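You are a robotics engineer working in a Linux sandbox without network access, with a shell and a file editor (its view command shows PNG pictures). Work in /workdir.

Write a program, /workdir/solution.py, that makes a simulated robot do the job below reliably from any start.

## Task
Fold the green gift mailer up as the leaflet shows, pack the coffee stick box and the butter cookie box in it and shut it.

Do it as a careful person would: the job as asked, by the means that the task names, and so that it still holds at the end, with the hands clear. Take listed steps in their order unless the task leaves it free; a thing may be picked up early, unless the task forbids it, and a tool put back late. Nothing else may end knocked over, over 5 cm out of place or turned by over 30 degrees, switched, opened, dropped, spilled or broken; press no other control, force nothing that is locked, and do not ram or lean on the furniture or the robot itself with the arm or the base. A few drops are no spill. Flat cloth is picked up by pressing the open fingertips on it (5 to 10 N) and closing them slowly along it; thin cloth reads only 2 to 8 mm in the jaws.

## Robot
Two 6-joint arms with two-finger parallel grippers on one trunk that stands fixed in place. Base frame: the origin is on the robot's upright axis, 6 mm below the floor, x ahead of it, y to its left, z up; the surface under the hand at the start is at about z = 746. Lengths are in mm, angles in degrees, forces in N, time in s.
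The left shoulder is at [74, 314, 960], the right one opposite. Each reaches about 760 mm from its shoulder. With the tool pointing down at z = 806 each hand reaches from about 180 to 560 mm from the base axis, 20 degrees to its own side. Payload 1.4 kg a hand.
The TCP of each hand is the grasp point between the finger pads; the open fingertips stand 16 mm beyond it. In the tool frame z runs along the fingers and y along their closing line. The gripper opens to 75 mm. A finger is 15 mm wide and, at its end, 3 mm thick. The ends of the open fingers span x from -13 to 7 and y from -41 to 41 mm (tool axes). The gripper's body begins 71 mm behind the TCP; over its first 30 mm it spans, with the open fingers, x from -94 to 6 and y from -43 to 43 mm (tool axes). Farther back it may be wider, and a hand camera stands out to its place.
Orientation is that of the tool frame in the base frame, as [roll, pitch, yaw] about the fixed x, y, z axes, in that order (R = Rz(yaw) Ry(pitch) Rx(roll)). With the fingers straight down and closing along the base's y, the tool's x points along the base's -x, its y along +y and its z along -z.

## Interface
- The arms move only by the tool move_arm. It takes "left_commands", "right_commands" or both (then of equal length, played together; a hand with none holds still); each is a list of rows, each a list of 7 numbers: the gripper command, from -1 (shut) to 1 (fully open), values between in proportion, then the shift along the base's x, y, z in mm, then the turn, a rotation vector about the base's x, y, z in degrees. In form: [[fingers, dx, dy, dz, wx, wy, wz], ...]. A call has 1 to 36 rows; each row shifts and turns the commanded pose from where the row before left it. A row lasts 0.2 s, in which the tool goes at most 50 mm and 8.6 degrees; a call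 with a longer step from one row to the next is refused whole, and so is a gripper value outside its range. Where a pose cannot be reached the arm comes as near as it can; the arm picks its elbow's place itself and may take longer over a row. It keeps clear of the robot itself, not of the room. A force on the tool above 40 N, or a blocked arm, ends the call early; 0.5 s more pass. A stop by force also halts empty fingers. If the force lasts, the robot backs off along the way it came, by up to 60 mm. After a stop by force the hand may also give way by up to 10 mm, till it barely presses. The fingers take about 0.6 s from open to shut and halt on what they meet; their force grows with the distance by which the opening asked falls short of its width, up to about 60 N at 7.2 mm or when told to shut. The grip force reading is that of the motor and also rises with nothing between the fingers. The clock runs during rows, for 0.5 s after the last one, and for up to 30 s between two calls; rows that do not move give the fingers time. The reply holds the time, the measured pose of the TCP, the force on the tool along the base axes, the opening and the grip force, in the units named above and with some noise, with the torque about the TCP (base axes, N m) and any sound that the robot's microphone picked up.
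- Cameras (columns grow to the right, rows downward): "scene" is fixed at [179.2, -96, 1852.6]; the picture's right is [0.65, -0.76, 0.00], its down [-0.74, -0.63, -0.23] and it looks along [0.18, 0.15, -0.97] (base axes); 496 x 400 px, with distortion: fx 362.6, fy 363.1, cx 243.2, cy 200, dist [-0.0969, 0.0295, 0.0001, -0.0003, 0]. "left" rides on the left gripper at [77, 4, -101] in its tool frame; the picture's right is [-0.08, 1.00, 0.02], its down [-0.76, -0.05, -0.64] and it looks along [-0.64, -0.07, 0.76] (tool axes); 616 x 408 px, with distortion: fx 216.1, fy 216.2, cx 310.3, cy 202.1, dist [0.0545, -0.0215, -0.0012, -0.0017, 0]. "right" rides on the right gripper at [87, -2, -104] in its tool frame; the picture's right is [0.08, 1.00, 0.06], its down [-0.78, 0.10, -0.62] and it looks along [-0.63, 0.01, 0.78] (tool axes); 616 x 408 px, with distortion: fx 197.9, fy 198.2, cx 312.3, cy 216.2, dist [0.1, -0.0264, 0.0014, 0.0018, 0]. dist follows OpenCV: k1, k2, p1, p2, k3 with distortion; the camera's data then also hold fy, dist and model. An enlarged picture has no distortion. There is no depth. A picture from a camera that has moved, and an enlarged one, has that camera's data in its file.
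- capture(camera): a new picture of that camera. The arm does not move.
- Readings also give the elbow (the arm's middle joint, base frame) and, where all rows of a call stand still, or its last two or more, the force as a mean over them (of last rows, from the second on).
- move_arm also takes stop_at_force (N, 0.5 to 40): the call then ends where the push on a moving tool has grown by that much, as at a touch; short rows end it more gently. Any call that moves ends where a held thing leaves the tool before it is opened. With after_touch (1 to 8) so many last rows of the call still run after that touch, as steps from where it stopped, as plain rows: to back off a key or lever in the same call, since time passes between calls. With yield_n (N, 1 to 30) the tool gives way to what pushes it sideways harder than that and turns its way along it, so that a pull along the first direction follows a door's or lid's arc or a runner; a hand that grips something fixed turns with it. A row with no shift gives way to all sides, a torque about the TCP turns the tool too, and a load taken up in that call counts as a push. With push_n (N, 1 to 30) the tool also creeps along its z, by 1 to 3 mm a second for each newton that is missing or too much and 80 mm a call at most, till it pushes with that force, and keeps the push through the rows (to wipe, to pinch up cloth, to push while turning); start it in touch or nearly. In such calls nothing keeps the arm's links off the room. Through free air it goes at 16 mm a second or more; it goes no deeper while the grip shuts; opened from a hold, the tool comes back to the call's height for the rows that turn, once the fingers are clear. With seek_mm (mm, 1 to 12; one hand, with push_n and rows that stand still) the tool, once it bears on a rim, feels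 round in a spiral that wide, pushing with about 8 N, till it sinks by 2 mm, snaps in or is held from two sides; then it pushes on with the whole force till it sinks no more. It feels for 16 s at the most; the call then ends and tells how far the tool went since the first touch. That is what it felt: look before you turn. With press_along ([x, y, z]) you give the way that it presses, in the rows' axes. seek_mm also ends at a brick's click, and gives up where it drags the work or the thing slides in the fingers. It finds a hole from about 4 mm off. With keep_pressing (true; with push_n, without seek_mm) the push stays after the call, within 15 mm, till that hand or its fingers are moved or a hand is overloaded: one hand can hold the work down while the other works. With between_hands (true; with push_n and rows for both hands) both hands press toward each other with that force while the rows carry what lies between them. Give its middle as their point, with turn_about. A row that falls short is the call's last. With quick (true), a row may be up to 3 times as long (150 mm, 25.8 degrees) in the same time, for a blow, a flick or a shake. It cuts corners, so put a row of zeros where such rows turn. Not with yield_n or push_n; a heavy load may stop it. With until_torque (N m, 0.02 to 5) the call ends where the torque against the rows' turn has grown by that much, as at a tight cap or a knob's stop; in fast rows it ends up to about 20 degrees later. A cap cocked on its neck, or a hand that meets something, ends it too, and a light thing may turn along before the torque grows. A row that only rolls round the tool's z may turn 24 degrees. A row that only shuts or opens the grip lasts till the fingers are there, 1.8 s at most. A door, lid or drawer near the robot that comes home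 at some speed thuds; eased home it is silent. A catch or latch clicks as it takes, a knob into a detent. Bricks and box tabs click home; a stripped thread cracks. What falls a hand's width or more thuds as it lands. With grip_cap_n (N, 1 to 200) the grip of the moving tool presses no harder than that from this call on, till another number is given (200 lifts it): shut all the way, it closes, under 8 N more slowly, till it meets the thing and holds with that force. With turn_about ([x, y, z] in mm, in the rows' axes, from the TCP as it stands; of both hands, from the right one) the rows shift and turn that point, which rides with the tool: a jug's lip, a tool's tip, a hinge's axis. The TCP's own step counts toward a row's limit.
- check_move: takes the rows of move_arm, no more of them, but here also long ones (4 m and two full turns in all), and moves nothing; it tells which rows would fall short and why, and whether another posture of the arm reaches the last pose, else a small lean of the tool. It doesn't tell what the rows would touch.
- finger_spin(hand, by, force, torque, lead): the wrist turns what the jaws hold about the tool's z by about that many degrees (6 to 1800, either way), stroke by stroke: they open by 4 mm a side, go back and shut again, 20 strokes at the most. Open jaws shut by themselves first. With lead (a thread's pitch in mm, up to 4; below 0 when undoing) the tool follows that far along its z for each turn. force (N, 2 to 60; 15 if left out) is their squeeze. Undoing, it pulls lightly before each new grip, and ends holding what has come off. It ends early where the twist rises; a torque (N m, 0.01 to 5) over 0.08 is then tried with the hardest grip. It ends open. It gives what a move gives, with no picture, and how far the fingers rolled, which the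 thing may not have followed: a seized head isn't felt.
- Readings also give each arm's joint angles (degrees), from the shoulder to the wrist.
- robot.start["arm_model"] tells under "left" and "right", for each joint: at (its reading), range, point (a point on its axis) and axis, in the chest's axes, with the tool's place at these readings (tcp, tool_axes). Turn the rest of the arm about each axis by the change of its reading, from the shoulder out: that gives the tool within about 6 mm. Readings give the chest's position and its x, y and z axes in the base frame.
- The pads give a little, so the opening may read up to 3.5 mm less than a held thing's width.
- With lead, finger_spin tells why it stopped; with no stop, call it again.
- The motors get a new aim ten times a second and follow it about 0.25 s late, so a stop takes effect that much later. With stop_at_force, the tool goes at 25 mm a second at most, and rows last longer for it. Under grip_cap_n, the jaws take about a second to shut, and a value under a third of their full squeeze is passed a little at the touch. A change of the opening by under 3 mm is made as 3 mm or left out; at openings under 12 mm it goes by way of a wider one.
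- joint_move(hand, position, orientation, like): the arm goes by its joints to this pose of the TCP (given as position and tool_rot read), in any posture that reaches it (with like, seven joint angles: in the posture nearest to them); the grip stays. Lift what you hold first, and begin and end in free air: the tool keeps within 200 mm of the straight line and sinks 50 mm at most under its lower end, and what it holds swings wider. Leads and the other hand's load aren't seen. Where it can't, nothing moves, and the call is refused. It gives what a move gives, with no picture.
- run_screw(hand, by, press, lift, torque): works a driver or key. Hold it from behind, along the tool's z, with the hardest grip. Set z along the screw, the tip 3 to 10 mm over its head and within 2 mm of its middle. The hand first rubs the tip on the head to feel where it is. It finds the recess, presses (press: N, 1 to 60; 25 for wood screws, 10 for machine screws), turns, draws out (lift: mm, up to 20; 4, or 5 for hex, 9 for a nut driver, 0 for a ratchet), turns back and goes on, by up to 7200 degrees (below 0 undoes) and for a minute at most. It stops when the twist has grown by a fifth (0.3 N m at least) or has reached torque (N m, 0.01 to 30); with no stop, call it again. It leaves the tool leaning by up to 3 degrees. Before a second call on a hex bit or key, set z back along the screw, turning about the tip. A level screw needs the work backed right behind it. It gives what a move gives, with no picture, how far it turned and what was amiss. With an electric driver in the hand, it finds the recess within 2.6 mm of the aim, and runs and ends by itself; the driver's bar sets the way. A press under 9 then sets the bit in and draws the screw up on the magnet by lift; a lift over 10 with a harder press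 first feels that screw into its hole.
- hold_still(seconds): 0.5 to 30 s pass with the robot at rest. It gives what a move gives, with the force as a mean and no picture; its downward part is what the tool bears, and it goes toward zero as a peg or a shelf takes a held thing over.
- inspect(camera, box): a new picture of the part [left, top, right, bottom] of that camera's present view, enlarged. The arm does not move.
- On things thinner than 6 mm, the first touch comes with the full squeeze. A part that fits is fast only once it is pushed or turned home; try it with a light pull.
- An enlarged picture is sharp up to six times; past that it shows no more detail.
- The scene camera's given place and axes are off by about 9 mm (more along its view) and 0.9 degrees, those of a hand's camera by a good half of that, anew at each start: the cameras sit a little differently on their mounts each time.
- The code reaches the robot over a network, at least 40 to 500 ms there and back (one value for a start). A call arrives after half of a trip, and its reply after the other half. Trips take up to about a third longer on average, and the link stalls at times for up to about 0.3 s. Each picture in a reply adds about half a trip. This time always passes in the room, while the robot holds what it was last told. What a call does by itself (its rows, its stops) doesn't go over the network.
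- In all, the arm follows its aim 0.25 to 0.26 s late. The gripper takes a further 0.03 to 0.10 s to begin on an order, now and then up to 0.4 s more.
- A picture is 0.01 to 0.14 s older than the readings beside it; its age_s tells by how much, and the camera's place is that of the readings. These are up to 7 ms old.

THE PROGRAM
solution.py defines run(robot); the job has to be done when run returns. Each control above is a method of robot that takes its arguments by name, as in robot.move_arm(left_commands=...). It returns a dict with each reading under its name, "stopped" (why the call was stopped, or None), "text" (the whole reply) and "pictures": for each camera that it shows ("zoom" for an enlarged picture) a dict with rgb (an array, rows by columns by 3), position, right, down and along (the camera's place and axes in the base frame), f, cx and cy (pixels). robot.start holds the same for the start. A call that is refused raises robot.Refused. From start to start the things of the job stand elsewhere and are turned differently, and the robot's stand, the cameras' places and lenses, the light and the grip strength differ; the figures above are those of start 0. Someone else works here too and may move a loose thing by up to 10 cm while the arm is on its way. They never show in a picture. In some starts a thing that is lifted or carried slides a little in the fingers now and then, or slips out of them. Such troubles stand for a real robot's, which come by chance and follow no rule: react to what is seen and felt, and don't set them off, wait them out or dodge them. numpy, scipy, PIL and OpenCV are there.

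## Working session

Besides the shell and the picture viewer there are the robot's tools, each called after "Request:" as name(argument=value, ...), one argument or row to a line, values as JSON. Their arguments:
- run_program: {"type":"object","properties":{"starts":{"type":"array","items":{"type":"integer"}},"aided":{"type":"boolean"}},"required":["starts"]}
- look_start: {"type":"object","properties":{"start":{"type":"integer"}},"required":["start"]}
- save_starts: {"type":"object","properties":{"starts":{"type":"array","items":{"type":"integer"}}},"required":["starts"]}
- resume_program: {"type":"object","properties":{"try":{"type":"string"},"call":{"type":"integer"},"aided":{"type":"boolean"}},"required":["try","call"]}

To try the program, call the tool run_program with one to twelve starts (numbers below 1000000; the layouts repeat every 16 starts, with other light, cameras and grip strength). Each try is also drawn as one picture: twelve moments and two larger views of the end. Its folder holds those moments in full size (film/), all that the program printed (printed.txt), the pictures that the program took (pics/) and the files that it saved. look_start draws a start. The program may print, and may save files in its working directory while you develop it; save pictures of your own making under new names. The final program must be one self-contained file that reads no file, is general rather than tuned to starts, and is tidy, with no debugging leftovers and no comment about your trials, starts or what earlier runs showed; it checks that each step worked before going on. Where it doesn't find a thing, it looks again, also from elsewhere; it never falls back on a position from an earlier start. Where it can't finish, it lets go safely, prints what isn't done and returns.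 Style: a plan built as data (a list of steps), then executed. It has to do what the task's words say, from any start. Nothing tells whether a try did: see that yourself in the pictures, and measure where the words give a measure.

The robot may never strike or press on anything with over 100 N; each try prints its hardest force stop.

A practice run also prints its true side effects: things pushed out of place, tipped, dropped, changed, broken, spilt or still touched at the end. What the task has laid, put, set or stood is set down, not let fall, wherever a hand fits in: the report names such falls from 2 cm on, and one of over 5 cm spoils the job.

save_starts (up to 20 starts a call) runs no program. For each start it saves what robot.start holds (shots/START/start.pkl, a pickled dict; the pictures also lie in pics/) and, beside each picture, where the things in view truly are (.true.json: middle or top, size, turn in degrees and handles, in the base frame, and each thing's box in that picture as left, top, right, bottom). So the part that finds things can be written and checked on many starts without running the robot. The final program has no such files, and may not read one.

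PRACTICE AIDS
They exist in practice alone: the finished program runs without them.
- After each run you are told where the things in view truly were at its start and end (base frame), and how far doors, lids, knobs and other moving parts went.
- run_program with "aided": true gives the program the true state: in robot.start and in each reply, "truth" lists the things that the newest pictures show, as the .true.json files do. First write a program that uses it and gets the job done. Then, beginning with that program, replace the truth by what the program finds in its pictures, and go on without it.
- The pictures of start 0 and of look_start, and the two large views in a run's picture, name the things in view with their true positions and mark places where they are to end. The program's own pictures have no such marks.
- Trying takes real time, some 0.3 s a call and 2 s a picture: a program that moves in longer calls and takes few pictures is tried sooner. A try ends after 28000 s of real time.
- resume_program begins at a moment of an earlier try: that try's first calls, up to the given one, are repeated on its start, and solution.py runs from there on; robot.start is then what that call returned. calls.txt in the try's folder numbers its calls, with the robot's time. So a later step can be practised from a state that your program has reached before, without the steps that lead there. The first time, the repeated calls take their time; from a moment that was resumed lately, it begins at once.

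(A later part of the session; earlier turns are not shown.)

```bash
cd /workdir && cat dev/vision.py
```

```text
# ---------------------------------------------------------------- the mailer's shape
# The mailer's frame lies in the middle plane of its floor: x toward the lid, y to the left, z up.

HALF = 1.5


class Panel:
    """A stiff piece of the blank: its outline, which of its edges are cut, and its crease."""

    def __init__(self, parent, pivot, axis, outline, creases):
        self.parent, self.pivot, self.axis = parent, vec(*pivot, 0), vec(*axis, 0)
        self.outline = np.array([(x, y, 0) for x, y in outline], float)
        ends = np.roll(self.outline, -1, 0)
        sense = np.sign(np.cross(self.outline, ends)[:, 2].sum())
        self.outward = np.array([sense * unit(cross(b - a, Z)) for a, b in zip(self.outline, ends)])
        self.limit = (self.outward * self.outline).sum(1)
        points, normals, cut = [], [], []
        for i, (a, b) in enumerate(zip(self.outline, ends)):
            count = int(np.linalg.norm(b - a) / 5)
            points += [a + (b - a) * (k + 0.5) / count for k in range(count)]
            normals += [self.outward[i]] * count
            cut += [i not in creases] * count
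        self.points, self.normals, self.cut = np.array(points), np.array(normals), np.array(cut)


def make_panels():
    def both(half):
        return half + [(x, -y) for x, y in reversed(half)]

    panels = {
        "floor": Panel(None, (0, 0), (1, 0), both([(-54, 88), (54, 88)]), (0, 1, 2, 3)),
        "front": Panel("floor", (-54, 0), (0, 1), both([(-116.6, 85.2), (-54, 85.2)]), (0, 1, 2)),
        "back": Panel("floor", (54, 0), (0, -1), both([(54, 85.2), (117, 85.2)]), (0, 1, 2, 3)),
        "lid": Panel("back", (117, 0), (0, -1), both([(117, 76.5), (221.4, 76.5)]), (0, 1, 2, 3)),
        "tuck": Panel("lid", (221.4, 0), (0, -1), both([(221.4, 72.2), (254, 72.2), (263, 70.4), (270.5, 65.5),
                                                       (275.5, 58), (277.3, 49.5)]), (11,)),
    }
    for side, s in zip(SIDES, (1, -1)):
        def add(name, parent, crease, outline, creases):
            panels[f"{side} {name}"] = Panel(parent, (0, s * crease), (s, 0), [(x, s * y) for x, y in outline], creases)

        ear = [(56.8, 85), (56.8, 130.5), (60.5, 134.3), (99, 134.3), (113, 110), (115, 85)]
        add("front ear", "front", 85, [(-x, y) for x, y in ear], (5,))
        add("back ear", "back", 85, ear, (5,))
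        add("outer", "floor", 88, [(-55, 88), (-55, 151.2), (55, 151.2), (55, 88)], (1, 3))
        add("top", f"{side} outer", 151.2, [(-51.2, 151.2), (-51, 158.1), (51, 158.1), (51.2, 151.2)], (1, 3))
        add("inner", f"{side} top", 158.1, [(-51, 158.1), (-48, 218.2), (48, 218.2), (51, 158.1)], (3,))
        add("wing", "lid", 76.5, [(118.6, 76.5), (120.5, 86), (124.3, 95), (129.5, 103.3), (136.3, 111), (147, 120.5),
                                  (163, 130.3), (195, 130.3), (214.2, 76.5)], (8,))
    return panels


PANELS = make_panels()
CREASES = [name for name in PANELS if name != "floor"]


def frames(place, angles):
    """For each panel, the pose that takes its points from the flat blank to where they are now."""
    found = {"floor": place}
    for name in CREASES:
        panel = PANELS[name]
        found[name] = found[panel.parent] @ about(panel.pivot, panel.axis, angles.get(name, 0.0))
    return found


def ancestors(name):
    return [] if name == "floor" else [name] + ancestors(PANELS[name].parent)


def hidden(eye, points, owner, placed):
    """Which points lie behind a panel other than their own."""
    covered = np.zeros(len(points), bool)
    for k, (name, panel) in enumerate(PANELS.items()):
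        back = inv(placed[name])
        e, p = apply(back, eye), apply(back, points)
        crossing = (p[:, 2] * np.sign(e[2]) < -0.5) & (owner != k)
        hit = e + (p - e) * (e[2] / np.where(crossing, e[2] - p[:, 2], 1))[:, None]
        covered |= crossing & (hit @ panel.outward.T < panel.limit + 2).all(1)
    return covered


def corners_of(placed):
    return np.vstack([apply(placed[name], panel.outline) for name, panel in PANELS.items()])


def hand_pieces(opening):
    """The hand as convex pieces, each given by its corners in the tool frame."""
    pieces = [block((-93, 7), (-40, 40), (-86, -62)), block((-72, -15), (-29, 29), (-180, -86))]
    for s in (1, -1):
        def level(z, x, thickness):
            return block((x, 7), (s * opening / 2, s * (opening / 2 + thickness)), (z,))

        pieces.append(np.vstack([level(16, -5.5, 2.4), level(-10, -28, 7)]))
        pieces.append(np.vstack([level(-10, -28, 7), level(-45, -65, 20), level(-52, -65, 23)]))
        pieces.append(np.vstack([level(-45, -65, 20), level(-53, -92, 23), level(-66, -92, 23)]))
    return pieces


# ---------------------------------------------------------------- seeing

COARSE = 3


def sample(image, pixels, how=cv2.INTER_LINEAR):
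    pixels = np.asarray(pixels, np.float32)
    return cv2.remap(image, pixels[..., 0], pixels[..., 1], how, borderMode=cv2.BORDER_REPLICATE)


def disc(radius):
    return cv2.getStructuringElement(cv2.MORPH_ELLIPSE, (2 * radius + 1,) * 2)


def fill(mask, corners):
    """Marks the convex hull of some pixels."""
    cv2.fillConvexPoly(mask, cv2.convexHull(np.round(corners * 16).astype(np.int32)), 1, shift=4)


def greenness(rgb):
    r, g, b = (rgb[..., k] + 6.0 for k in range(3))
    return np.log(g) - 0.62 * np.log(r) - 0.38 * np.log(b)


class View:
    """A picture with its lens; `place` is the camera's pose (x right, y down, z along its view)."""

    def __init__(self, picture):
        self.rgb = np.ascontiguousarray(picture["rgb"], np.uint8)
        self.smooth = cv2.GaussianBlur(self.rgb.astype(np.float32), (0, 0), 0.7)
        self.size = vec(*self.rgb.shape[1::-1])
        self.f = vec(picture["f"], picture.get("fy", picture["f"]))
        self.centre = vec(picture["cx"], picture["cy"]) - 0.5
        self.dist = np.array(picture.get("dist", np.zeros(5)), float)
        self.widest = 1.15 * float(np.sum((np.maximum(self.centre, self.size - self.centre) / self.f) ** 2))
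        R = np.column_stack([picture["right"], picture["down"], picture["along"]])
        self.place = pose(Rot.from_matrix(R).as_matrix(), picture["position"])
        self.blocked = np.zeros(self.rgb.shape[:2], np.uint8)
        self.white = self.card = self.votes = None

    def lens(self, q):
        """Pixels of points in the camera's frame; those outside its view come out far off the picture."""
        xy = q[..., :2] / np.maximum(q[..., 2:], 1.0)
        x, y = xy[..., 0], xy[..., 1]
        r2 = np.minimum(x * x + y * y, self.widest)
        k1, k2, p1, p2, k3 = self.dist
        radial = 1 + r2 * (k1 + r2 * (k2 + r2 * k3))
        bent = np.stack([x * radial + 2 * p1 * x * y + p2 * (r2 + 2 * x * x),
                         y * radial + p1 * (r2 + 2 * y * y) + 2 * p2 * x * y], -1)
        return np.where((x * x + y * y < 25)[..., None], bent, np.clip(xy, -50, 50)) * self.f + self.centre

    def project(self, points):
        return self.lens(apply(inv(self.place), points))

    def rays(self, pixels):
        """Directions, in the camera's frame, toward these pixels."""
        K = np.array([[self.f[0], 0, self.centre[0]], [0, self.f[1], self.centre[1]], [0, 0, 1]])
        xy = cv2.undistortPoints(np.array(pixels, float).reshape(-1, 1, 2), K, self.dist).reshape(-1, 2)
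        return np.column_stack([xy, np.ones(len(xy))])

    def inside(self, pixels, margin=2):
        return ((pixels >= margin) & (pixels <= self.size - 1 - margin)).all(-1)

    def shows(self, pixels):
        return self.inside(pixels) & (sample(self.blocked, pixels, cv2.INTER_NEAREST) == 0)

    def block(self, pieces, margin):
        """Marks what these convex pieces cover as not to be looked at."""
        mask = np.zeros_like(self.blocked)
        for piece in pieces:
            q = apply(inv(self.place), piece)
            if (q[:, 2] > 10).sum() > 2:
                fill(mask, self.lens(q[q[:, 2] > 10]))
        self.blocked |= cv2.dilate(mask, disc(margin))

    def from_above(self, image, height, low, high, cell):
        """An image of this view laid onto a level plane (rows along x, columns along y), and where that is valid."""
        x, y = np.meshgrid(np.arange(low[0], high[0], cell), np.arange(low[1], high[1], cell), indexing="ij")
        pixels = self.project(np.stack([x, y, np.full(x.shape, height)], -1))
        return sample(image, pixels), self.shows(pixels)

    def find_card(self, middle):
        """Learns the colours of table and card in this light from what lies round a point, and marks the card."""
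        colours, valid = self.from_above(self.smooth, middle[2], middle - (80, 300, 0), middle + (200, 300, 0), 6)
        colours = colours[valid] if valid.sum() > 200 else self.smooth[::4, ::4].reshape(-1, 3)
        low, high = np.percentile(colours[:, 0], (82, 95))
        self.white = np.median(colours[(colours[:, 0] >= low) & (colours[:, 0] <= high)], 0)
        dark = greenness(colours[colours[:, 0] < 0.55 * self.white[0]])
        table = greenness(self.white)
        card = max(np.percentile(dark, 55), table + 0.12) if len(dark) > 40 else table + 0.35
        limit = min(card - 0.13, table + 0.2)
        self.card = ((greenness(self.smooth) > limit) & (self.smooth[..., 0] < 0.85 * self.white[0])).astype(np.uint8)
        votes = ((2.0 * self.card - 1) * (1 - self.blocked)).astype(np.float32)
        self.votes = cv2.blur(votes, (COARSE, COARSE))[::COARSE, ::COARSE]
        return self

    def silhouette(self, placed):
        """What the mailer would cover, on the coarse grid."""
        mask = np.zeros(self.votes.shape, np.uint8)
        ends = np.cumsum([len(panel.outline) for panel in PANELS.values()])
        for corners in np.split(self.project(corners_of(placed)) / COARSE, ends[:-1]):
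            fill(mask, corners)
        return mask


def edge_matches(view, placed, reach, names=PANELS):
    """Pairs the visible edges of the panels named with edges of card in the picture, up to `reach` pixels away.

    Gives the points, their panels, the change of the pixel along the edge's normal for a shift of each point,
    and how far along that normal the picture's edge lies (nan where there is none)."""
    eye = view.place[:3, 3]
    points, outward, faces, owner, cut = [], [], [], [], []
    for k, (name, panel) in enumerate(PANELS.items()):
        if name in names:
            T = placed[name]
            facing = np.sign(T[:3, 2] @ (eye - T[:3, 3]))
            used = panel.cut | (facing < 0)
            points.append(apply(T, panel.points[used]))
            outward.append(panel.normals[used] @ T[:3, :3].T)
            faces.append(np.tile(T[:3, 2] * facing, (used.sum(), 1)))
            owner.append(np.full(used.sum(), k))
            cut.append(panel.cut[used])
    points, outward, faces, owner, cut = (np.concatenate(a) for a in (points, outward, faces, owner, cut))
    toward = (eye - points) / np.linalg.norm(eye - points, axis=1)[:, None]
    near = points + HALF * faces
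    rim = np.where(((outward * toward).sum(1) > 0)[:, None], points - HALF * faces, near)
    pixels = view.project(rim)
    keep = view.inside(pixels, 4) & ((faces * toward).sum(1) > 0.15) & ~hidden(eye, near, owner, placed)
    rim, near, outward, faces, owner, cut, pixels = (a[keep] for a in (rim, near, outward, faces, owner, cut, pixels))
    if not len(rim):
        return rim, owner, rim, np.zeros(0)
    slope = np.stack([view.project(rim + 0.1 * e) - pixels for e in (X, Y, Z)], -1) / 0.1
    along = np.einsum("nij,nj->ni", slope, np.cross(outward, faces))
    normal = np.column_stack([along[:, 1], -along[:, 0]]) / np.linalg.norm(along, axis=1)[:, None]
    normal *= np.sign(np.einsum("ni,nij,nj->n", normal, slope, outward))[:, None]
    thickness = np.clip(np.round(((pixels - view.project(near)) * normal).sum(1)), 0, 10).astype(int)
    backed = sample(view.silhouette(placed), ((pixels + 6 * normal) / COARSE)[None], cv2.INTER_NEAREST)[0] > 0
    steps = np.arange(-reach - 16, reach + 6)
    lines = pixels[:, None] + steps[None, :, None] * normal[:, None]
    colours, free = sample(view.smooth, lines), view.shows(lines)
    card = sample(view.card, lines, cv2.INTER_NEAREST) > 0
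    strength = np.zeros(card.shape)
    strength[:, 1:-1] = np.linalg.norm(colours[:, 2:] - colours[:, :-2], axis=2)
    at = np.arange(16, len(steps) - 5)
    rows = np.arange(len(rim))[:, None]
    within = card[rows, at - 3 - thickness[:, None]] & card[rows, at - 5 - thickness[:, None]]
    beyond = card[:, at + 3] | card[:, at + 5]
    good = (within & (beyond == backed[:, None]) & free[:, at - 3] & free[:, at + 3] & (strength[:, at] > 10)
            & (strength[:, at] >= strength[:, at - 1]) & (strength[:, at] > strength[:, at + 1]))
    score = good * strength[:, at] * np.exp(-0.5 * (steps[at] / (0.6 * reach)) ** 2)
    best, rows = at[score.argmax(1)], rows[:, 0]
    a, b, c = (strength[rows, best + k] for k in (-1, 0, 1))
    offset = np.where(score.max(1) > 0, steps[best] + 0.5 * (a - c) / np.minimum(a - 2 * b + c, -1e-6), np.nan)
    keep = (cut | ~backed) & free[:, reach + 13] & free[:, reach + 19]
    return rim[keep], owner[keep], np.einsum("ni,nij->nj", normal, slope)[keep], offset[keep]


def nudged(T, twist):
    """A pose shifted (mm) and turned about its own origin (degrees), along the base's axes."""
    return pose(turn(twist[3:]) @ T[:3, :3], T[:3, 3] + twist[:3])


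def slid(T, x=0.0, y=0.0, yaw=0.0):
    return nudged(T, vec(x, y, 0, 0, 0, yaw))


def twist_between(a, b):
    return np.r_[b[:3, 3] - a[:3, 3], turn_of(b[:3, :3] @ a[:3, :3].T)]


def twist_rows(points, origin, gradient):
    return np.hstack([gradient, np.radians(np.cross(points - origin, gradient))])


def robust_step(J, r, scale, spread, back):
    """The step that best explains r, heeding no outliers and drawn toward `back`, and the certainty of the data."""
    firm, step = np.diag(np.asarray(spread, float) ** -2), np.zeros(len(spread))
    for _ in range(4):
        w = 1 / (1 + ((r - J @ step) / scale) ** 2) ** 2
        certainty = (J.T * w) @ J
        step = np.linalg.solve(certainty + firm, (J.T * w) @ r + firm @ back)
    return step, certainty


def fit_camera(view, placed, spread, reaches=(30, 20, 12, 8, 5, 3, 3)):
    """Moves the camera till the model's edges lie on the picture's. Gives the share that fit, and the certainty."""
    prior = view.place
    for reach in reaches:
        points, _, gradient, offset = edge_matches(view, placed, reach)
        found = np.isfinite(offset)
        J, r = -twist_rows(points[found], view.place[:3, 3], gradient[found]), offset[found]
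        step, certainty = robust_step(J, r, 0.25 * reach, spread, twist_between(view.place, prior))
        view.place = nudged(view.place, step)
    return (np.abs(r - J @ step) < 1).sum() / max(len(offset), 30), certainty


def climb(worth, start, steps):
    """The pose on the table, near the given one, that is worth the most."""
    best, most = start, worth(start)
    for step in steps:
        for _ in range(8):
            before = most
            for way in np.vstack([np.eye(3), -np.eye(3)]):
                tried = slid(best, *(way * step * (1, 1, 0.4)))
                value = worth(tried)
                if value > most:
                    best, most = tried, value
            if most == before:
                break
    return best, most


class Sighting:
    """Finds the mailer's pose and the angles of its creases in pictures from several cameras."""

    def __init__(self, views, place, angles):
        self.views, self.place, self.angles = [copy.copy(view) for view in views], place, dict(angles)
        self.given = [view.place for view in views]
        self.fit = {}

    def cover(self, place, angles):
        """By how many square centimetres the card outweighs all else where the mailer would show."""
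        placed = frames(place, angles)
        return sum(float(view.votes[view.silhouette(placed) > 0].sum())
                   * (COARSE * np.linalg.norm(view.place[:3, 3] - self.place[:3, 3]) / view.f[0] / 10) ** 2
                   for view in self.views)

    def search(self, unsure, far):
        """Finds the pose and the angles roughly, by the mailer's silhouette."""
        def worth(place):
            return self.cover(place, self.angles)

        if far:
            self.place = max((slid(self.place, x, y, yaw) for x in range(-120, 121, 40) for y in range(-120, 121, 40)
                              for yaw in range(-45, 46, 15)), key=worth)
        for steps in ((12, 6), (6, 3)):
            for name, (low, high) in unsure.items():
                self.angles[name] = max(spaced(low, high, 6), key=lambda a: self.cover(self.place, {**self.angles, name: a}))
            self.place, _ = climb(worth, self.place, steps)

    def scan(self, name, low, high):
        """Tries all angles of one crease."""
        moved = [n for n in PANELS if name in ancestors(n)]

        def worth(angle):
            angles = {**self.angles, name: angle}
            offset = np.concatenate([edge_matches(view, frames(self.place, angles), 3, moved)[3] for view in self.views])
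            return 5 * self.cover(self.place, angles) + np.nansum(np.exp(-(offset / 2.5) ** 2)) - 0.35 * len(offset)

        self.angles[name] = max(spaced(low, high, 3), key=worth)

    def refine(self, reaches, unsure=(), names=PANELS):
        """Fits pose, angles and the cameras' small errors to the edges of the panels named."""
        first, known, count = self.place, vec(*self.angles.values()), len(CREASES)
        spread = np.r_[30, 30, 0.01, 0.01, 0.01, 10, [6 if n in unsure else 0.25 for n in self.angles],
                       np.tile([0.3] * 3 + [0.1] * 3, len(self.views))]
        for reach in reaches:
            placed, rows, offsets, owners = frames(self.place, self.angles), [], [], []
            for k, view in enumerate(self.views):
                points, owner, gradient, offset = edge_matches(view, placed, reach, names)
                J = np.zeros((len(points), len(spread)))
                J[:, :6] = twist_rows(points, self.place[:3, 3], gradient)
                for i, name in enumerate(self.angles):
                    T, moved = placed[name], np.array([name in ancestors(n) for n in PANELS])[owner]
                    lever = twist_rows(points, apply(T, PANELS[name].pivot), gradient)[:, 3:]
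                    J[:, 6 + i] = moved * (lever @ T[:3, :3] @ PANELS[name].axis)
                J[:, 6 + count + 6 * k:][:, :6] = -twist_rows(points, view.place[:3, 3], gradient)
                rows.append(J), offsets.append(offset), owners.append(owner)
            J, offset, owner = (np.concatenate(a) for a in (rows, offsets, owners))
            found = np.isfinite(offset)
            back = np.concatenate([twist_between(self.place, first), known - vec(*self.angles.values())]
                                  + [twist_between(view.place, given) for view, given in zip(self.views, self.given)])
            step, _ = robust_step(J[found], offset[found], 0.35 * reach, spread, back)
            self.place = slid(self.place, *step[[0, 1, 5]])
            self.angles = {name: angle + change for (name, angle), change in zip(self.angles.items(), step[6:])}
            for view, twist in zip(self.views, step[6 + count:].reshape(-1, 6)):
                view.place = nudged(view.place, twist)
        close = np.abs(offset - J @ step) < 1.3
        self.fit = {name: (close[owner == k].sum(), (owner == k).sum()) for k, name in enumerate(PANELS)}
        return close.sum() / max(len(close), 60)

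    def measure(self, unsure, far=False):
        """`unsure` gives the range of each crease that may have changed. Tells which share of the edges fit."""
        steady = [name for name in PANELS if not set(ancestors(name)) & set(unsure)]
        self.search(unsure, far)
        self.refine((12, 8, 5, 3), names=steady)
        for name, (low, high) in unsure.items():
            self.scan(name, low, high)
        return self.refine((6, 4, 3, 3), unsure)
```

```bash
cd /workdir && cat dev/arms.py
```

```text
# ---------------------------------------------------------------- the arms

TIP = vec(0, 0, 16)
WIDE = 75.0
EASY = vec(0, 30, 100, 45, 90, 0)
CAMERA_PIECES = [block((-15, 85), (-7, 7), (-126, -110)), block((66, 104), (-17, 17), (-124, -86))]


class Trouble(Exception):
    """A step did not work."""


def carried(R, offset):
    """Turns a twist in the axes R, about a point `offset` short of the tool, into the tool's own twist."""
    A = np.zeros((6, 6))
    A[:3, :3] = A[3:, 3:] = R
    A[:3, 3:] = np.radians(np.cross(R.T, offset)).T
    return A


def between(a, b, share):
    """The pose part way from a to b, with the fingertips on a straight line."""
    R = turn(turn_of(b[:3, :3] @ a[:3, :3].T) * share) @ a[:3, :3]
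    return pose(R, (1 - share) * apply(a, TIP) + share * apply(b, TIP) - R @ TIP)


def rows_needed(a, b, speed, spin=7.0):
    far = max(np.linalg.norm(b[:3, 3] - a[:3, 3]), np.linalg.norm(apply(b, TIP) - apply(a, TIP)))
    return max(1, math.ceil(far / speed - 1e-6), math.ceil(np.linalg.norm(twist_between(a, b)[3:]) / spin - 1e-6))


class Station:
    """Where a hand is to be: its pose, its opening (None keeps it) and the force with which a point of it pushes."""

    def __init__(self, T, gap=None, force=(0, 0, 0), point=TIP):
        self.T, self.gap = T, gap
        self.push = np.r_[force, cross(T[:3, :3] @ np.asarray(point, float), force)]

    def toward(self, goal, share):
        gap = self.gap if goal.gap is None else self.gap + (goal.gap - self.gap) * share
        station = Station(between(self.T, goal.T, share), gap)
        station.push = self.push + (goal.push - self.push) * share
        return station

    def path_to(self, goal, count):
        return [self.toward(goal, k / count) for k in range(1, count + 1)]

    def raised(self, level):
        return Station(pose(p=Z * max(0, level - apply(self.T, TIP)[2])) @ self.T, self.gap)

    def rows_to(self, goal, speed):
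        """The rows that it takes to the goal. The soft joints need some 6 mm of command for each newton."""
        return max(rows_needed(self.T, goal.T, speed), math.ceil(abs(self.toward(goal, 1).gap - self.gap) / 25),
                   math.ceil(np.linalg.norm((goal.push - self.push)[:3] * vec(6, 6, 2.5)) / max(speed, 16) - 1e-6))


class Arm:
    """One arm. Its readings are corrected by a linear model of its errors, which is learnt from pictures."""
    SPREAD = np.r_[[2.0] * 6, [1.5] * 3, [0.7] * 3, [12.0] * 3, [1.5] * 3, 0.15, 0.15, 0.6, 1.2, [0.8] * 6]
    STIFFNESS = vec(80, 80, 80, 10, 10, 10) * 1000

    def __init__(self, start, side):
        self.side, self.chain = side, Chain(start, side)
        self.errors, self.sights, self.eyes = np.zeros(len(self.SPREAD)), [], []
        self.update(start)
        self.eye = inv(self.reading) @ View(start["pictures"][side]).place
        self.sent, self.station, self.trim = self.reading, Station(self.reading, WIDE), np.zeros(6)

    @property
    def aim(self):
        return self.station.T

    def update(self, reply):
        def get(name):
            return reply[f"{self.side}_{name}"]

        self.reading = pose(Rot.from_euler("xyz", get("tool_rot"), degrees=True).as_matrix(), get("position"))
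        self.q = np.array(get("joint angles"))[Chain.USED]
        self.opening, self.force = get("opening"), np.array(get("contact_force"))

    def terms(self, q):
        """How the tool's pose changes with each error: joint zeros, hand, mount, sag and joint scales."""
        T, J = self.chain.jacobian(q)
        _, points, directions = self.chain.forward(q)
        weights = [((points[1] + points[2]) / 2, 12, 1), ((points[2] + points[3]) / 2, 9, 2), (points[3], 4, 2),
                   (apply(T, (-44, 0, -170)), 7, 4), (apply(T, (-40, 0, -90)), 7, 5)]
        load = [sum(directions[j] @ cross(p - points[j], -Z) * w for p, w, last in weights if last >= j) / 1000
                for j in range(6)]
        return np.hstack([J, carried(T[:3, :3], np.zeros(3)), carried(np.eye(3), T[:3, 3] - vec(400, 0, 750)),
                          (J * load)[:, 1:5], J * (q - EASY) / 100])

    def learn(self):
        """Works the errors out from the sights: where the camera was, how surely, and what the arm read. Gives their misfits."""
        equations = []
        for seen, certainty, q, reading in self.sights:
            tool = seen @ inv(self.eye)
            A = carried(np.eye(3), tool[:3, 3] - seen[:3, 3])
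            doubt = 0.15 * A @ np.linalg.inv(certainty + 1e-4 * np.eye(6)) @ A.T + np.diag([0.16] * 3 + [0.01] * 3)
            equations.append((self.terms(q), np.linalg.inv(doubt), twist_between(reading, tool)))
        self.errors = np.linalg.solve(np.diag(self.SPREAD ** -2) + sum(A.T @ W @ A for A, W, _ in equations),
                                      sum(A.T @ W @ off for A, W, off in equations))
        return [math.sqrt((off - A @ self.errors) @ W @ (off - A @ self.errors)) for A, W, off in equations]

    @property
    def tool(self):
        return nudged(self.reading, self.terms(self.q) @ self.errors)

    def order_for(self, station, q):
        """The pose to command so that the tool stands and pushes as the station says, and its joint angles."""
        q, _ = self.chain.solve(station.T, q)
        q, _ = self.chain.solve(nudged(station.T, -self.terms(q) @ self.errors), q)
        _, J = self.chain.jacobian(q)
        torque = np.degrees(J[:3]).T @ station.push[:3] + J[3:].T @ station.push[3:]
        bent = q + self.trim + np.degrees(torque / self.STIFFNESS)
        return self.chain.forward(np.clip(bent, self.chain.low, self.chain.high))[0], q

    def compliance(self):
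        """How far the fingertips give way, in mm for each newton."""
        T, points, directions = self.chain.forward(self.q)
        J = np.cross(directions, apply(T, TIP) - points).T
        return (J / self.STIFFNESS) @ J.T

    def reaches(self, T, margin=3):
        q, _ = self.chain.solve(T, EASY)
        q, miss = self.chain.solve(nudged(T, -self.terms(q) @ self.errors), q)
        return miss < 0.5 and (q > self.chain.low + margin).all() and (q < self.chain.high - margin).all()

    def route(self, goal, level):
        """Stations that go up to a level, swing over by turning the joints evenly, and go down to the goal."""
        goal = self.station.toward(goal, 1)
        if rows_needed(self.aim, goal.T, 25) == 1:
            return self.station.path_to(goal, self.station.rows_to(goal, 25))
        up, over = self.station.raised(level), goal.raised(level)
        first, (last, miss) = self.chain.solve(up.T, self.q)[0], self.chain.solve(over.T, EASY)
        if miss > 3:
            raise Trouble(f"the {self.side} hand cannot reach its place")
        count = up.rows_to(over, 45)
        while True:
            swing = [Station(self.chain.forward(first + (last - first) * k / count)[0], goal.gap).raised(level)
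                     for k in range(1, count)] + [over]
            if count > 90 or all(rows_needed(a.T, b.T, 46, 7.8) == 1 for a, b in zip([up] + swing, swing)):
                break
            count += 1 + count // 8
        return self.station.path_to(up, self.station.rows_to(up, 30)) + swing + over.path_to(goal, over.rows_to(goal, 25))

    def pieces(self):
        """The arm and hand as convex pieces in the base frame."""
        _, points, directions = self.chain.forward(self.q)
        out = sign(self.side) * directions[4]
        wrist = points[4] - out * ((points[4] - points[3]) @ out)
        ball = np.array([unit((x, y, z)) for x in (-1, 0, 1) for y in (-1, 0, 1) for z in (-1, 0, 1) if x or y or z])
        tool = self.tool
        bend = points[2] + 60 * unit(cross(points[3] - points[2], cross(Z, points[3] - points[0])))
        links = [(points[0], points[1], 55), (points[1], points[2], 48), (points[2], bend, 48), (bend, points[3], 45),
                 (points[3], points[4], 42), (wrist, wrist + 65 * out, 38)]
        return ([np.vstack([a + r * ball, b + r * ball]) for a, b, r in links]
                + [apply(tool, piece) for piece in hand_pieces(self.opening) + CAMERA_PIECES])


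class Body:
    """Both arms and the cameras."""

    def __init__(self, robot):
        self.robot = robot
        self.arms = {side: Arm(robot.start, side) for side in SIDES}
        self.cameras = {name: View(robot.start["pictures"][name]) for name in (*SIDES, "scene")}
        self.clicks = 0

    def play(self, paths, most=None, **options):
        """Plays, for each hand named, a list of stations, one for each row.

        A hand that pushes gets nowhere, so its rows go in calls too short to count as blocked."""
        count = max(len(path) for path in paths.values())
        most = most or (2 if any(station.push.any() for path in paths.values() for station in path) else 36)
        first = 0
        while first < count:
            call = {}
            for side, path in paths.items():
                arm, rows = self.arms[side], []
                q = arm.q
                for k in range(first, min(first + most, count)):
                    arm.station = path[min(k, len(path) - 1)]
                    order, q = arm.order_for(arm.station, q)
                    step = twist_between(arm.sent, order)
                    step /= max(1, np.linalg.norm(step[:3]) / 49, np.linalg.norm(step[3:]) / 8.4)
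                    arm.sent = nudged(arm.sent, step)
                    rows.append([float(np.clip(2 * arm.station.gap / WIDE - 1, -1, 1)), *step.tolist()])
                call[f"{side}_commands"] = rows
            reply = self.robot.move_arm(**call, **options)
            self.take(reply)
            why = reply["stopped"] or next((key for key in reply if "out of reach" in key), None)
            if not why:
                first += most
                continue
            for side in paths:
                arm = self.arms[side]
                arm.sent, arm.station, arm.trim = arm.reading, Station(arm.tool, arm.station.gap), np.zeros(6)
            emptied = re.search(r"row (\d+).*held thing left", why)
            if not emptied:
                raise Trouble(f"a move ended early: {why}")
            first += max(int(emptied[1]) - 1, 0)

    def wait(self, seconds):
        self.take(self.robot.hold_still(seconds=seconds))

    def take(self, reply):
        self.reply = reply
        self.clicks += reply.get("heard", "").count("click")
        for arm in self.arms.values():
            arm.update(reply)

    def move(self, speed=20.0, squeeze=None, **ways):
        """Takes the hands named through their stations together, at up to `speed` mm a row."""
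        paths = {side: [self.arms[side].station] for side in ways}
        for k in range(max(len(way) for way in ways.values())):
            goals = {side: way[min(k, len(way) - 1)] for side, way in ways.items()}
            count = max(paths[side][-1].rows_to(goal, speed) for side, goal in goals.items())
            for side, goal in goals.items():
                paths[side] += paths[side][-1].path_to(goal, count)
        self.play({side: path[1:] for side, path in paths.items()}, **({"grip_cap_n": squeeze} if squeeze else {}))

    def travel(self, level, **goals):
        """Takes free hands up till their fingertips are at a level, over to their stations and down."""
        paths = {side: self.arms[side].route(goal, level) for side, goal in goals.items()}
        for side in goals:
            self.arms[side].trim = np.zeros(6)
        self.play(paths)

    def settle(self, *sides, within=0.8, tries=3):
        """Trims the commands of hands in free air till they stand where they are aimed."""
        for _ in range(tries):
            sides = [side for side in sides
                     if np.abs(apply(self.arms[side].tool, TIP) - apply(self.arms[side].aim, TIP)).max() > within]
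            if not sides:
                return
            for side in sides:
                arm = self.arms[side]
                J = arm.chain.jacobian(arm.q)[1] * vec(1, 1, 1, 0.7, 0.7, 0.7)[:, None]
                off = twist_between(arm.tool, arm.aim) * vec(1, 1, 1, 0.7, 0.7, 0.7)
                step = np.linalg.solve(J.T @ J + 0.1 * np.eye(6), J.T @ off)
                arm.trim = np.clip(arm.trim + 0.85 * step, -2.5, 2.5)
            self.move(**{side: [self.arms[side].station] for side in sides})

    def view(self, camera, points=None):
        """A new picture, enlarged to show just these points if any are given."""
        whole, own = self.cameras[camera], self.arms.get(camera)
        if own:
            whole.place = own.tool @ own.eye
        if points is None:
            view = View(self.robot.capture(camera=camera)["pictures"][camera])
        else:
            pixels = whole.project(points)
            low = np.clip(pixels.min(0) - 28, 0, whole.size - 56)
            box = [*low.tolist(), *np.clip(pixels.max(0) + 28, low + 56, whole.size).tolist()]
            view = View(self.robot.inspect(camera=camera, box=[round(v) for v in box])["pictures"]["zoom"])
        view.place = whole.place
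        for arm in self.arms.values():
            view.block([apply(arm.tool, piece) for piece in hand_pieces(arm.opening)] if arm is own else arm.pieces(), 5)
        return view


def other(side):
    return SIDES[side == "left"]


def sign(side):
    return 1 if side == "left" else -1


def tip_at(point, z=-Z, x=-X, tip=TIP):
    """The tool's pose with its fingers along z, its camera toward x and the given point of the hand at `point`."""
    R = axes(z, x)
    return pose(R, np.asarray(point, float) - R @ np.asarray(tip, float))
```

```bash
cd /workdir && cat dev/calib.py
```

```text
# ---------------------------------------------------------------- finding the blank and calibrating on it

BEFORE = vec(420, 0, 744)
LOW, HIGH = vec(0, -780, 0), vec(960, 780, 0)


def best_cover(votes, outlines, cell, yaws):
    """Where on a map from above flat outlines cover the most votes, with none in a rim round them, and how well (1 at best)."""
    middle = (np.vstack(outlines).min(0) + np.vstack(outlines).max(0)) / 2
    radius = int(np.linalg.norm(np.vstack(outlines) - middle, axis=1).max() / cell) + 5
    votes, best = np.pad(votes.astype(np.float32), radius), (None, -np.inf)
    for yaw in yaws:
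        T = pose(turn(Z * yaw)) @ pose(p=-middle)
        shape = np.zeros((2 * radius + 1,) * 2, np.uint8)
        for outline in outlines:
            fill(shape, apply(T, outline)[:, 1::-1] / cell + radius)
        template = (2.0 * shape - cv2.dilate(shape, disc(4))).astype(np.float32)
        _, score, _, (column, row) = cv2.minMaxLoc(cv2.matchTemplate(votes, template / np.abs(template).sum(), cv2.TM_CCORR))
        if score > best[1]:
            best = (pose(p=LOW + cell * vec(row, column, 0)) @ T, score)
    return best


def spot_blank(view):
    """The flat blank's rough pose in one picture, and how well it fits."""
    card, valid = view.from_above(view.find_card(BEFORE).card, BEFORE[2], LOW, HIGH, 5)
    place, score = best_cover((2.0 * card - 1) * valid, [panel.outline for panel in PANELS.values()], 5, range(-180, 180, 4))
    return pose(p=BEFORE * Z) @ place, score


def fit_to_blank(view, place):
    """Corrects a view's place by the flat blank that it shows. Gives the share of edges that fit, and the certainty."""
    sighting = Sighting([view.find_card(place[:3, 3])], place, {})
    sighting.search({}, False)
    view.place = place @ inv(sighting.place) @ view.place
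    return fit_camera(view, frames(place, {}), [15, 15, 15, 4, 4, 4])


def find_fingertip(view, tip, root):
    """The pixel of the dark finger's end near `tip`; `root` is a pixel farther up that finger."""
    length = np.linalg.norm(tip - root)
    ahead = (tip - root) / length
    across = vec(-ahead[1], ahead[0])
    a, b = np.meshgrid(np.arange(-1.2 * length, 0.9 * length, 0.5), np.arange(-length, length, 0.5), indexing="ij")
    light = sample(view.smooth, tip + a[..., None] * ahead + b[..., None] * across)[..., 1]
    dark = light < (np.percentile(light, 3) + np.median(light)) / 2
    count, labels, stats, _ = cv2.connectedComponentsWithStats(dark.astype(np.uint8))
    if count < 2:
        return None
    finger = labels == 1 + stats[1:, cv2.CC_STAT_AREA].argmax()
    end = a[finger].max()
    if end > 0.8 * length or not finger[0].any():
        return None
    return tip + end * ahead + b[finger & (a > end - 0.1 * length)].mean() * across


def place_eye(body, side, whole):
    """The camera's place on the hand, from where it sees the open fingertips, if they stand before something plain."""
    arm = body.arms[side]
    tips = np.array([(5.6, s * (arm.opening / 2 + 1.1), 15.6) for s in (1, -1)])
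    around = [(u, v) for u in (-16, 0, 16) for v in (-18, -10)] + [(-20, 5), (20, 5)]
    light = sample(whole.smooth, whole.lens(apply(inv(arm.eye), tips))[:, None] + around)[..., 1]
    if (light.min(1) < np.maximum(0.75 * light.max(1), 55)).any():
        return None
    view = body.view(side, apply(arm.tool, tips))
    view.place = arm.eye
    found = [find_fingertip(view, a, b) for a, b in zip(view.project(tips), view.project(tips - 22 * Z))]
    if any(pixel is None for pixel in found):
        return None
    rays = view.rays(found) @ arm.eye[:3, :3].T
    flat = [np.eye(3) - np.outer(unit(ray), unit(ray)) for ray in rays]
    place = np.linalg.solve(sum(flat), sum(F @ tip for F, tip in zip(flat, tips)))
    if np.linalg.norm(flat[0] @ (tips[0] - place)) > 1.5 or np.linalg.norm(place - arm.eye[:3, 3]) > 18:
        return None
    return place


def parked(side):
    return Station(tip_at((250, sign(side) * 480, 930)))


def overlooking(side, forward):
    """High over the table, with the fingers turned forward by so many degrees."""
    return Station(tip_at((290 + forward, sign(side) * 190, 950), vec(sin(forward), 0, -cos(forward))), WIDE)


def looking_poses(arm, place, count):
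    """Poses over the blank, with the camera toward it, that differ as much as possible in what they tell."""
    rng, poses = np.random.default_rng(1), []
    outline = apply(place, np.vstack([panel.points[panel.cut] for panel in PANELS.values()]))
    hand = np.vstack(hand_pieces(WIDE) + CAMERA_PIECES + [block((-75, 0), (-35, 35), (-260,))])
    for _ in range(2500):
        point = apply(place, (rng.uniform(-110, 130), sign(arm.side) * rng.uniform(-40, 170), rng.uniform(60, 130)))
        R = turn((rng.uniform(-45, 45), rng.uniform(-40, 35), 0)) @ turn(Z * rng.uniform(-150, 150))
        T = tip_at(point, R @ -Z, R @ -X)
        q, parts = apply(inv(T @ arm.eye), outline), apply(T, hand)
        shown = (np.abs(q[:, 0]) < 1.2 * q[:, 2]) & (q[:, 1] > -0.85 * q[:, 2]) & (q[:, 1] < 0.3 * q[:, 2])
        if (shown.mean() > 0.55 and parts[:, 2].min() > place[2, 3] + 45 and parts[:, 0].min() > 200
                and apply(inv(place), parts)[:, 0].max() < 260):
            q, miss = arm.chain.solve(T, EASY)
            if miss < 0.5 and (q > arm.chain.low + 10).all() and (q < arm.chain.high - 10).all() and q[2] > 45:
                poses.append((T, q, arm.terms(q) * vec(2, 2, 2, 8, 8, 8)[:, None]))
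        if len(poses) == 70:
            break
    chosen, certainty = [], np.diag(arm.SPREAD ** -2)
    for _ in range(min(count, len(poses))):
        T, q, A = poses.pop(int(np.argmax([np.linalg.slogdet(certainty + A.T @ A)[1] for _, _, A in poses])))
        chosen.append((T, q))
        certainty = certainty + A.T @ A
    route, q = [], arm.q
    while chosen:
        T, q = chosen.pop(int(np.argmin([np.linalg.norm(to - q) for _, to in chosen])))
        route.append(T)
    return route


def calibrate(body, side, place, count):
    """Learns one arm's errors from its camera's pictures of the flat blank. Tells whether most of them agree."""
    arm = body.arms[side]
    arm.sights = []
    for T in looking_poses(arm, place, count):
        body.travel(place[2, 3] + 85, **{side: Station(T, WIDE)})
        body.wait(0.5)
        view = body.view(side)
        before = view.place  # dev
        share, certainty = fit_to_blank(view, place)
        say(' cal', side, share, twist_between(before @ inv(arm.eye), view.place @ inv(arm.eye)))
        if share > 0.35:
            arm.sights.append((view.place, certainty, arm.q, arm.reading))
            arm.learn()
        if len(arm.eyes) < 3:
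            arm.eyes += [eye for eye in [place_eye(body, side, view)] if eye is not None]
    if arm.eyes:
        say('eyes', *(np.array(arm.eyes) - arm.eye[:3, 3]))
        arm.eye[:3, 3] = np.median(arm.eyes, 0)
    while arm.sights:
        misfits = arm.learn()
        say('misfits', np.array(misfits))
        if max(misfits) < 9:
            break
        arm.sights.pop(int(np.argmax(misfits)))
    body.travel(place[2, 3] + 85, **{side: parked(side)})
    return len(arm.sights) >= 0.6 * count


# ---------------------------------------------------------------- the table and the two boxes

class Carton:
    """A box to be packed. `tint` tells its colour, given the colour's share of the table's."""

    def __init__(self, name, size, tint):
        self.name, self.size, self.tint = name, vec(*size), tint
        self.place, self.packed = None, False

    def corners(self, place, margin=0.0):
        return apply(place, block((-1, 1), (-1, 1), (-1, 1)) * (self.size / 2 + vec(margin, margin, 0)))

    def votes(self, view):
        share = (view.smooth + 3) / (view.white + 3)
        mask = self.tint(share[..., 0], share[..., 1], share[..., 2]).astype(np.uint8)
        return (2.0 * cv2.morphologyEx(mask, cv2.MORPH_CLOSE, disc(3)) - 1) * (1 - view.blocked)

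    def fit(self, views, place, steps=(6, 3, 1.5, 0.7)):
        """The pose near the given one that covers the most of its colour and leaves the least beside it; and how well."""
        votes = [self.votes(view) for view in views]

        def cover(place):
            inside, rim = [np.zeros(40)], [np.zeros(20)]
            for view, vote in zip(views, votes):
                mask = np.zeros((2, *vote.shape), np.uint8)
                for layer, margin in zip(mask, (0, 8)):
                    fill(layer, view.project(self.corners(place, margin)))
                inside.append(vote[mask[0] > 0])
                rim.append(vote[mask[1] > mask[0]])
            return np.concatenate(inside), np.concatenate(rim)

        place, _ = climb(lambda tried: cover(tried)[0].sum(), place, steps)
        inside, rim = cover(place)
        return place, min(inside.sum() / (np.abs(inside).sum() + 40), -rim.sum() / (np.abs(rim).sum() + 20))

    def find(self, views, table):
        """Looks for the box all over a table of the given height."""
        maps = [view.from_above(self.votes(view), table + self.size[2] - 3, LOW, HIGH, 3) for view in views]
        votes = sum(vote * valid for vote, valid in maps) / np.maximum(sum(valid * 1 for _, valid in maps), 1)
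        place, _ = best_cover(votes, [self.corners(np.eye(4))], 3, range(0, 180, 6))
        place, score = self.fit(views, pose(p=Z * (table + self.size[2] / 2)) @ place)
        say('box', self.name, place[:3, 3], heading(place), score)
        self.place = place if score > 0.45 else None
        return self.place is not None


def brown(r, g, b):
    return (g < 0.62) & (r > 0.92 * g) & (r < 0.75) & (b > 0.5 * g)


def yellow(r, g, b):
    return (b < 0.8 * g) & (r > 0.92 * g) & (r > 0.7)


class Table:
    """A map of how far each spot of the table lies from its edge and from what else stands on it."""
    CELL = 3.0

    def __init__(self, views, place, cartons):
        self.shape = views[0].from_above(views[0].card, 0, LOW, HIGH, self.CELL)[1].shape
        blank = self.drawn([apply(place, panel.outline) for panel in PANELS.values()])
        ring = cv2.dilate(blank, disc(9)) > cv2.dilate(blank, disc(5))
        bare, rough = np.zeros(self.shape), np.zeros(self.shape)
        for view in views:
            colours, valid = view.from_above(view.smooth, place[2, 3] - HALF, LOW, HIGH, self.CELL)
            colours = cv2.GaussianBlur(np.log(colours + 8), (0, 0), 1)
            slope = np.hypot(*np.gradient(colours, axis=(0, 1))).mean(2)
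            plain = cv2.morphologyEx((valid & (slope < 0.02)).astype(np.uint8), cv2.MORPH_OPEN, disc(3))
            count, labels = cv2.connectedComponents(plain, connectivity=4)
            bright = colours.mean(2) > np.log(view.white + 8).mean() - 0.22
            beside = np.bincount(labels[ring & bright], minlength=count) > 0.06 * ring.sum()
            bare += beside[labels] & (labels > 0)
            rough += valid & (slope >= 0.02)
        loose = blank | self.drawn([carton.corners(carton.place, 6) for carton in cartons])
        free = ((bare > 0) & (2 * bare >= rough)).astype(np.uint8) | loose
        free |= cv2.morphologyEx(free, cv2.MORPH_CLOSE, disc(8)) & cv2.dilate(loose, disc(12))
        self.room = self.CELL * (cv2.distanceTransform(free, cv2.DIST_L2, 5) - cv2.distanceTransform(1 - free, cv2.DIST_L2, 5))

    def cells(self, points):
        return (points - LOW)[..., 1::-1] / self.CELL

    def drawn(self, outlines):
        mask = np.zeros(self.shape, np.uint8)
        for outline in outlines:
            fill(mask, self.cells(outline))
        return mask

    def lack(self, points, wanted, room=None):
        """By how much the worst of these points has less room round it than wanted."""
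        return max(0.0, wanted - float(sample(self.room if room is None else room, self.cells(points)[None]).min()))

    def crowding(self, place):
        """How badly the flat blank would overhang the table's edge or meet other things."""
        far = np.vstack([PANELS[name].outline for name in ("tuck", "left wing", "right wing")] + [block((55,), (-225, 225), (0,))])
        return (2 * self.lack(apply(place, far), 6) + 2 * self.lack(apply(place, PANELS["floor"].outline), 6)
                + 0.1 * self.lack(apply(place, block((-125,), (-30,), (0,))), 0))

    def work_place(self, place):
        """The pose of the blank, with room round it, at which both arms work best."""
        def worth(tried):
            off = (vec(*tried[:2, 3], heading(tried)) - (392, 0, 0)) / (14, 22, 4)
            return -self.crowding(tried) - np.linalg.norm(off) ** 2 / 2

        return max((climb(worth, pose(p=(392, y, place[2, 3])), (16, 8, 4, 2)) for y in (0, 60, -60)), key=lambda best: best[1])[0]

    def way(self, place, goal):
        """Poses, some 15 mm apart, on the clearest of a few curves from one pose of the blank to another."""
        twist = twist_between(place, goal)
        shares = np.linspace(0, 1, 2 + int((np.linalg.norm(twist[:3]) + 2.3 * abs(twist[5])) / 15))
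        ways = [[slid(nudged(place, twist * k), 4 * k * (1 - k) * x, 0, 4 * k * (1 - k) * yaw) for k in shares]
                for x in (0, -15, 15, -30) for yaw in (0, -8, 8)]
        return min(ways, key=lambda way: round(max(self.crowding(T) for T in way) / 6))
```

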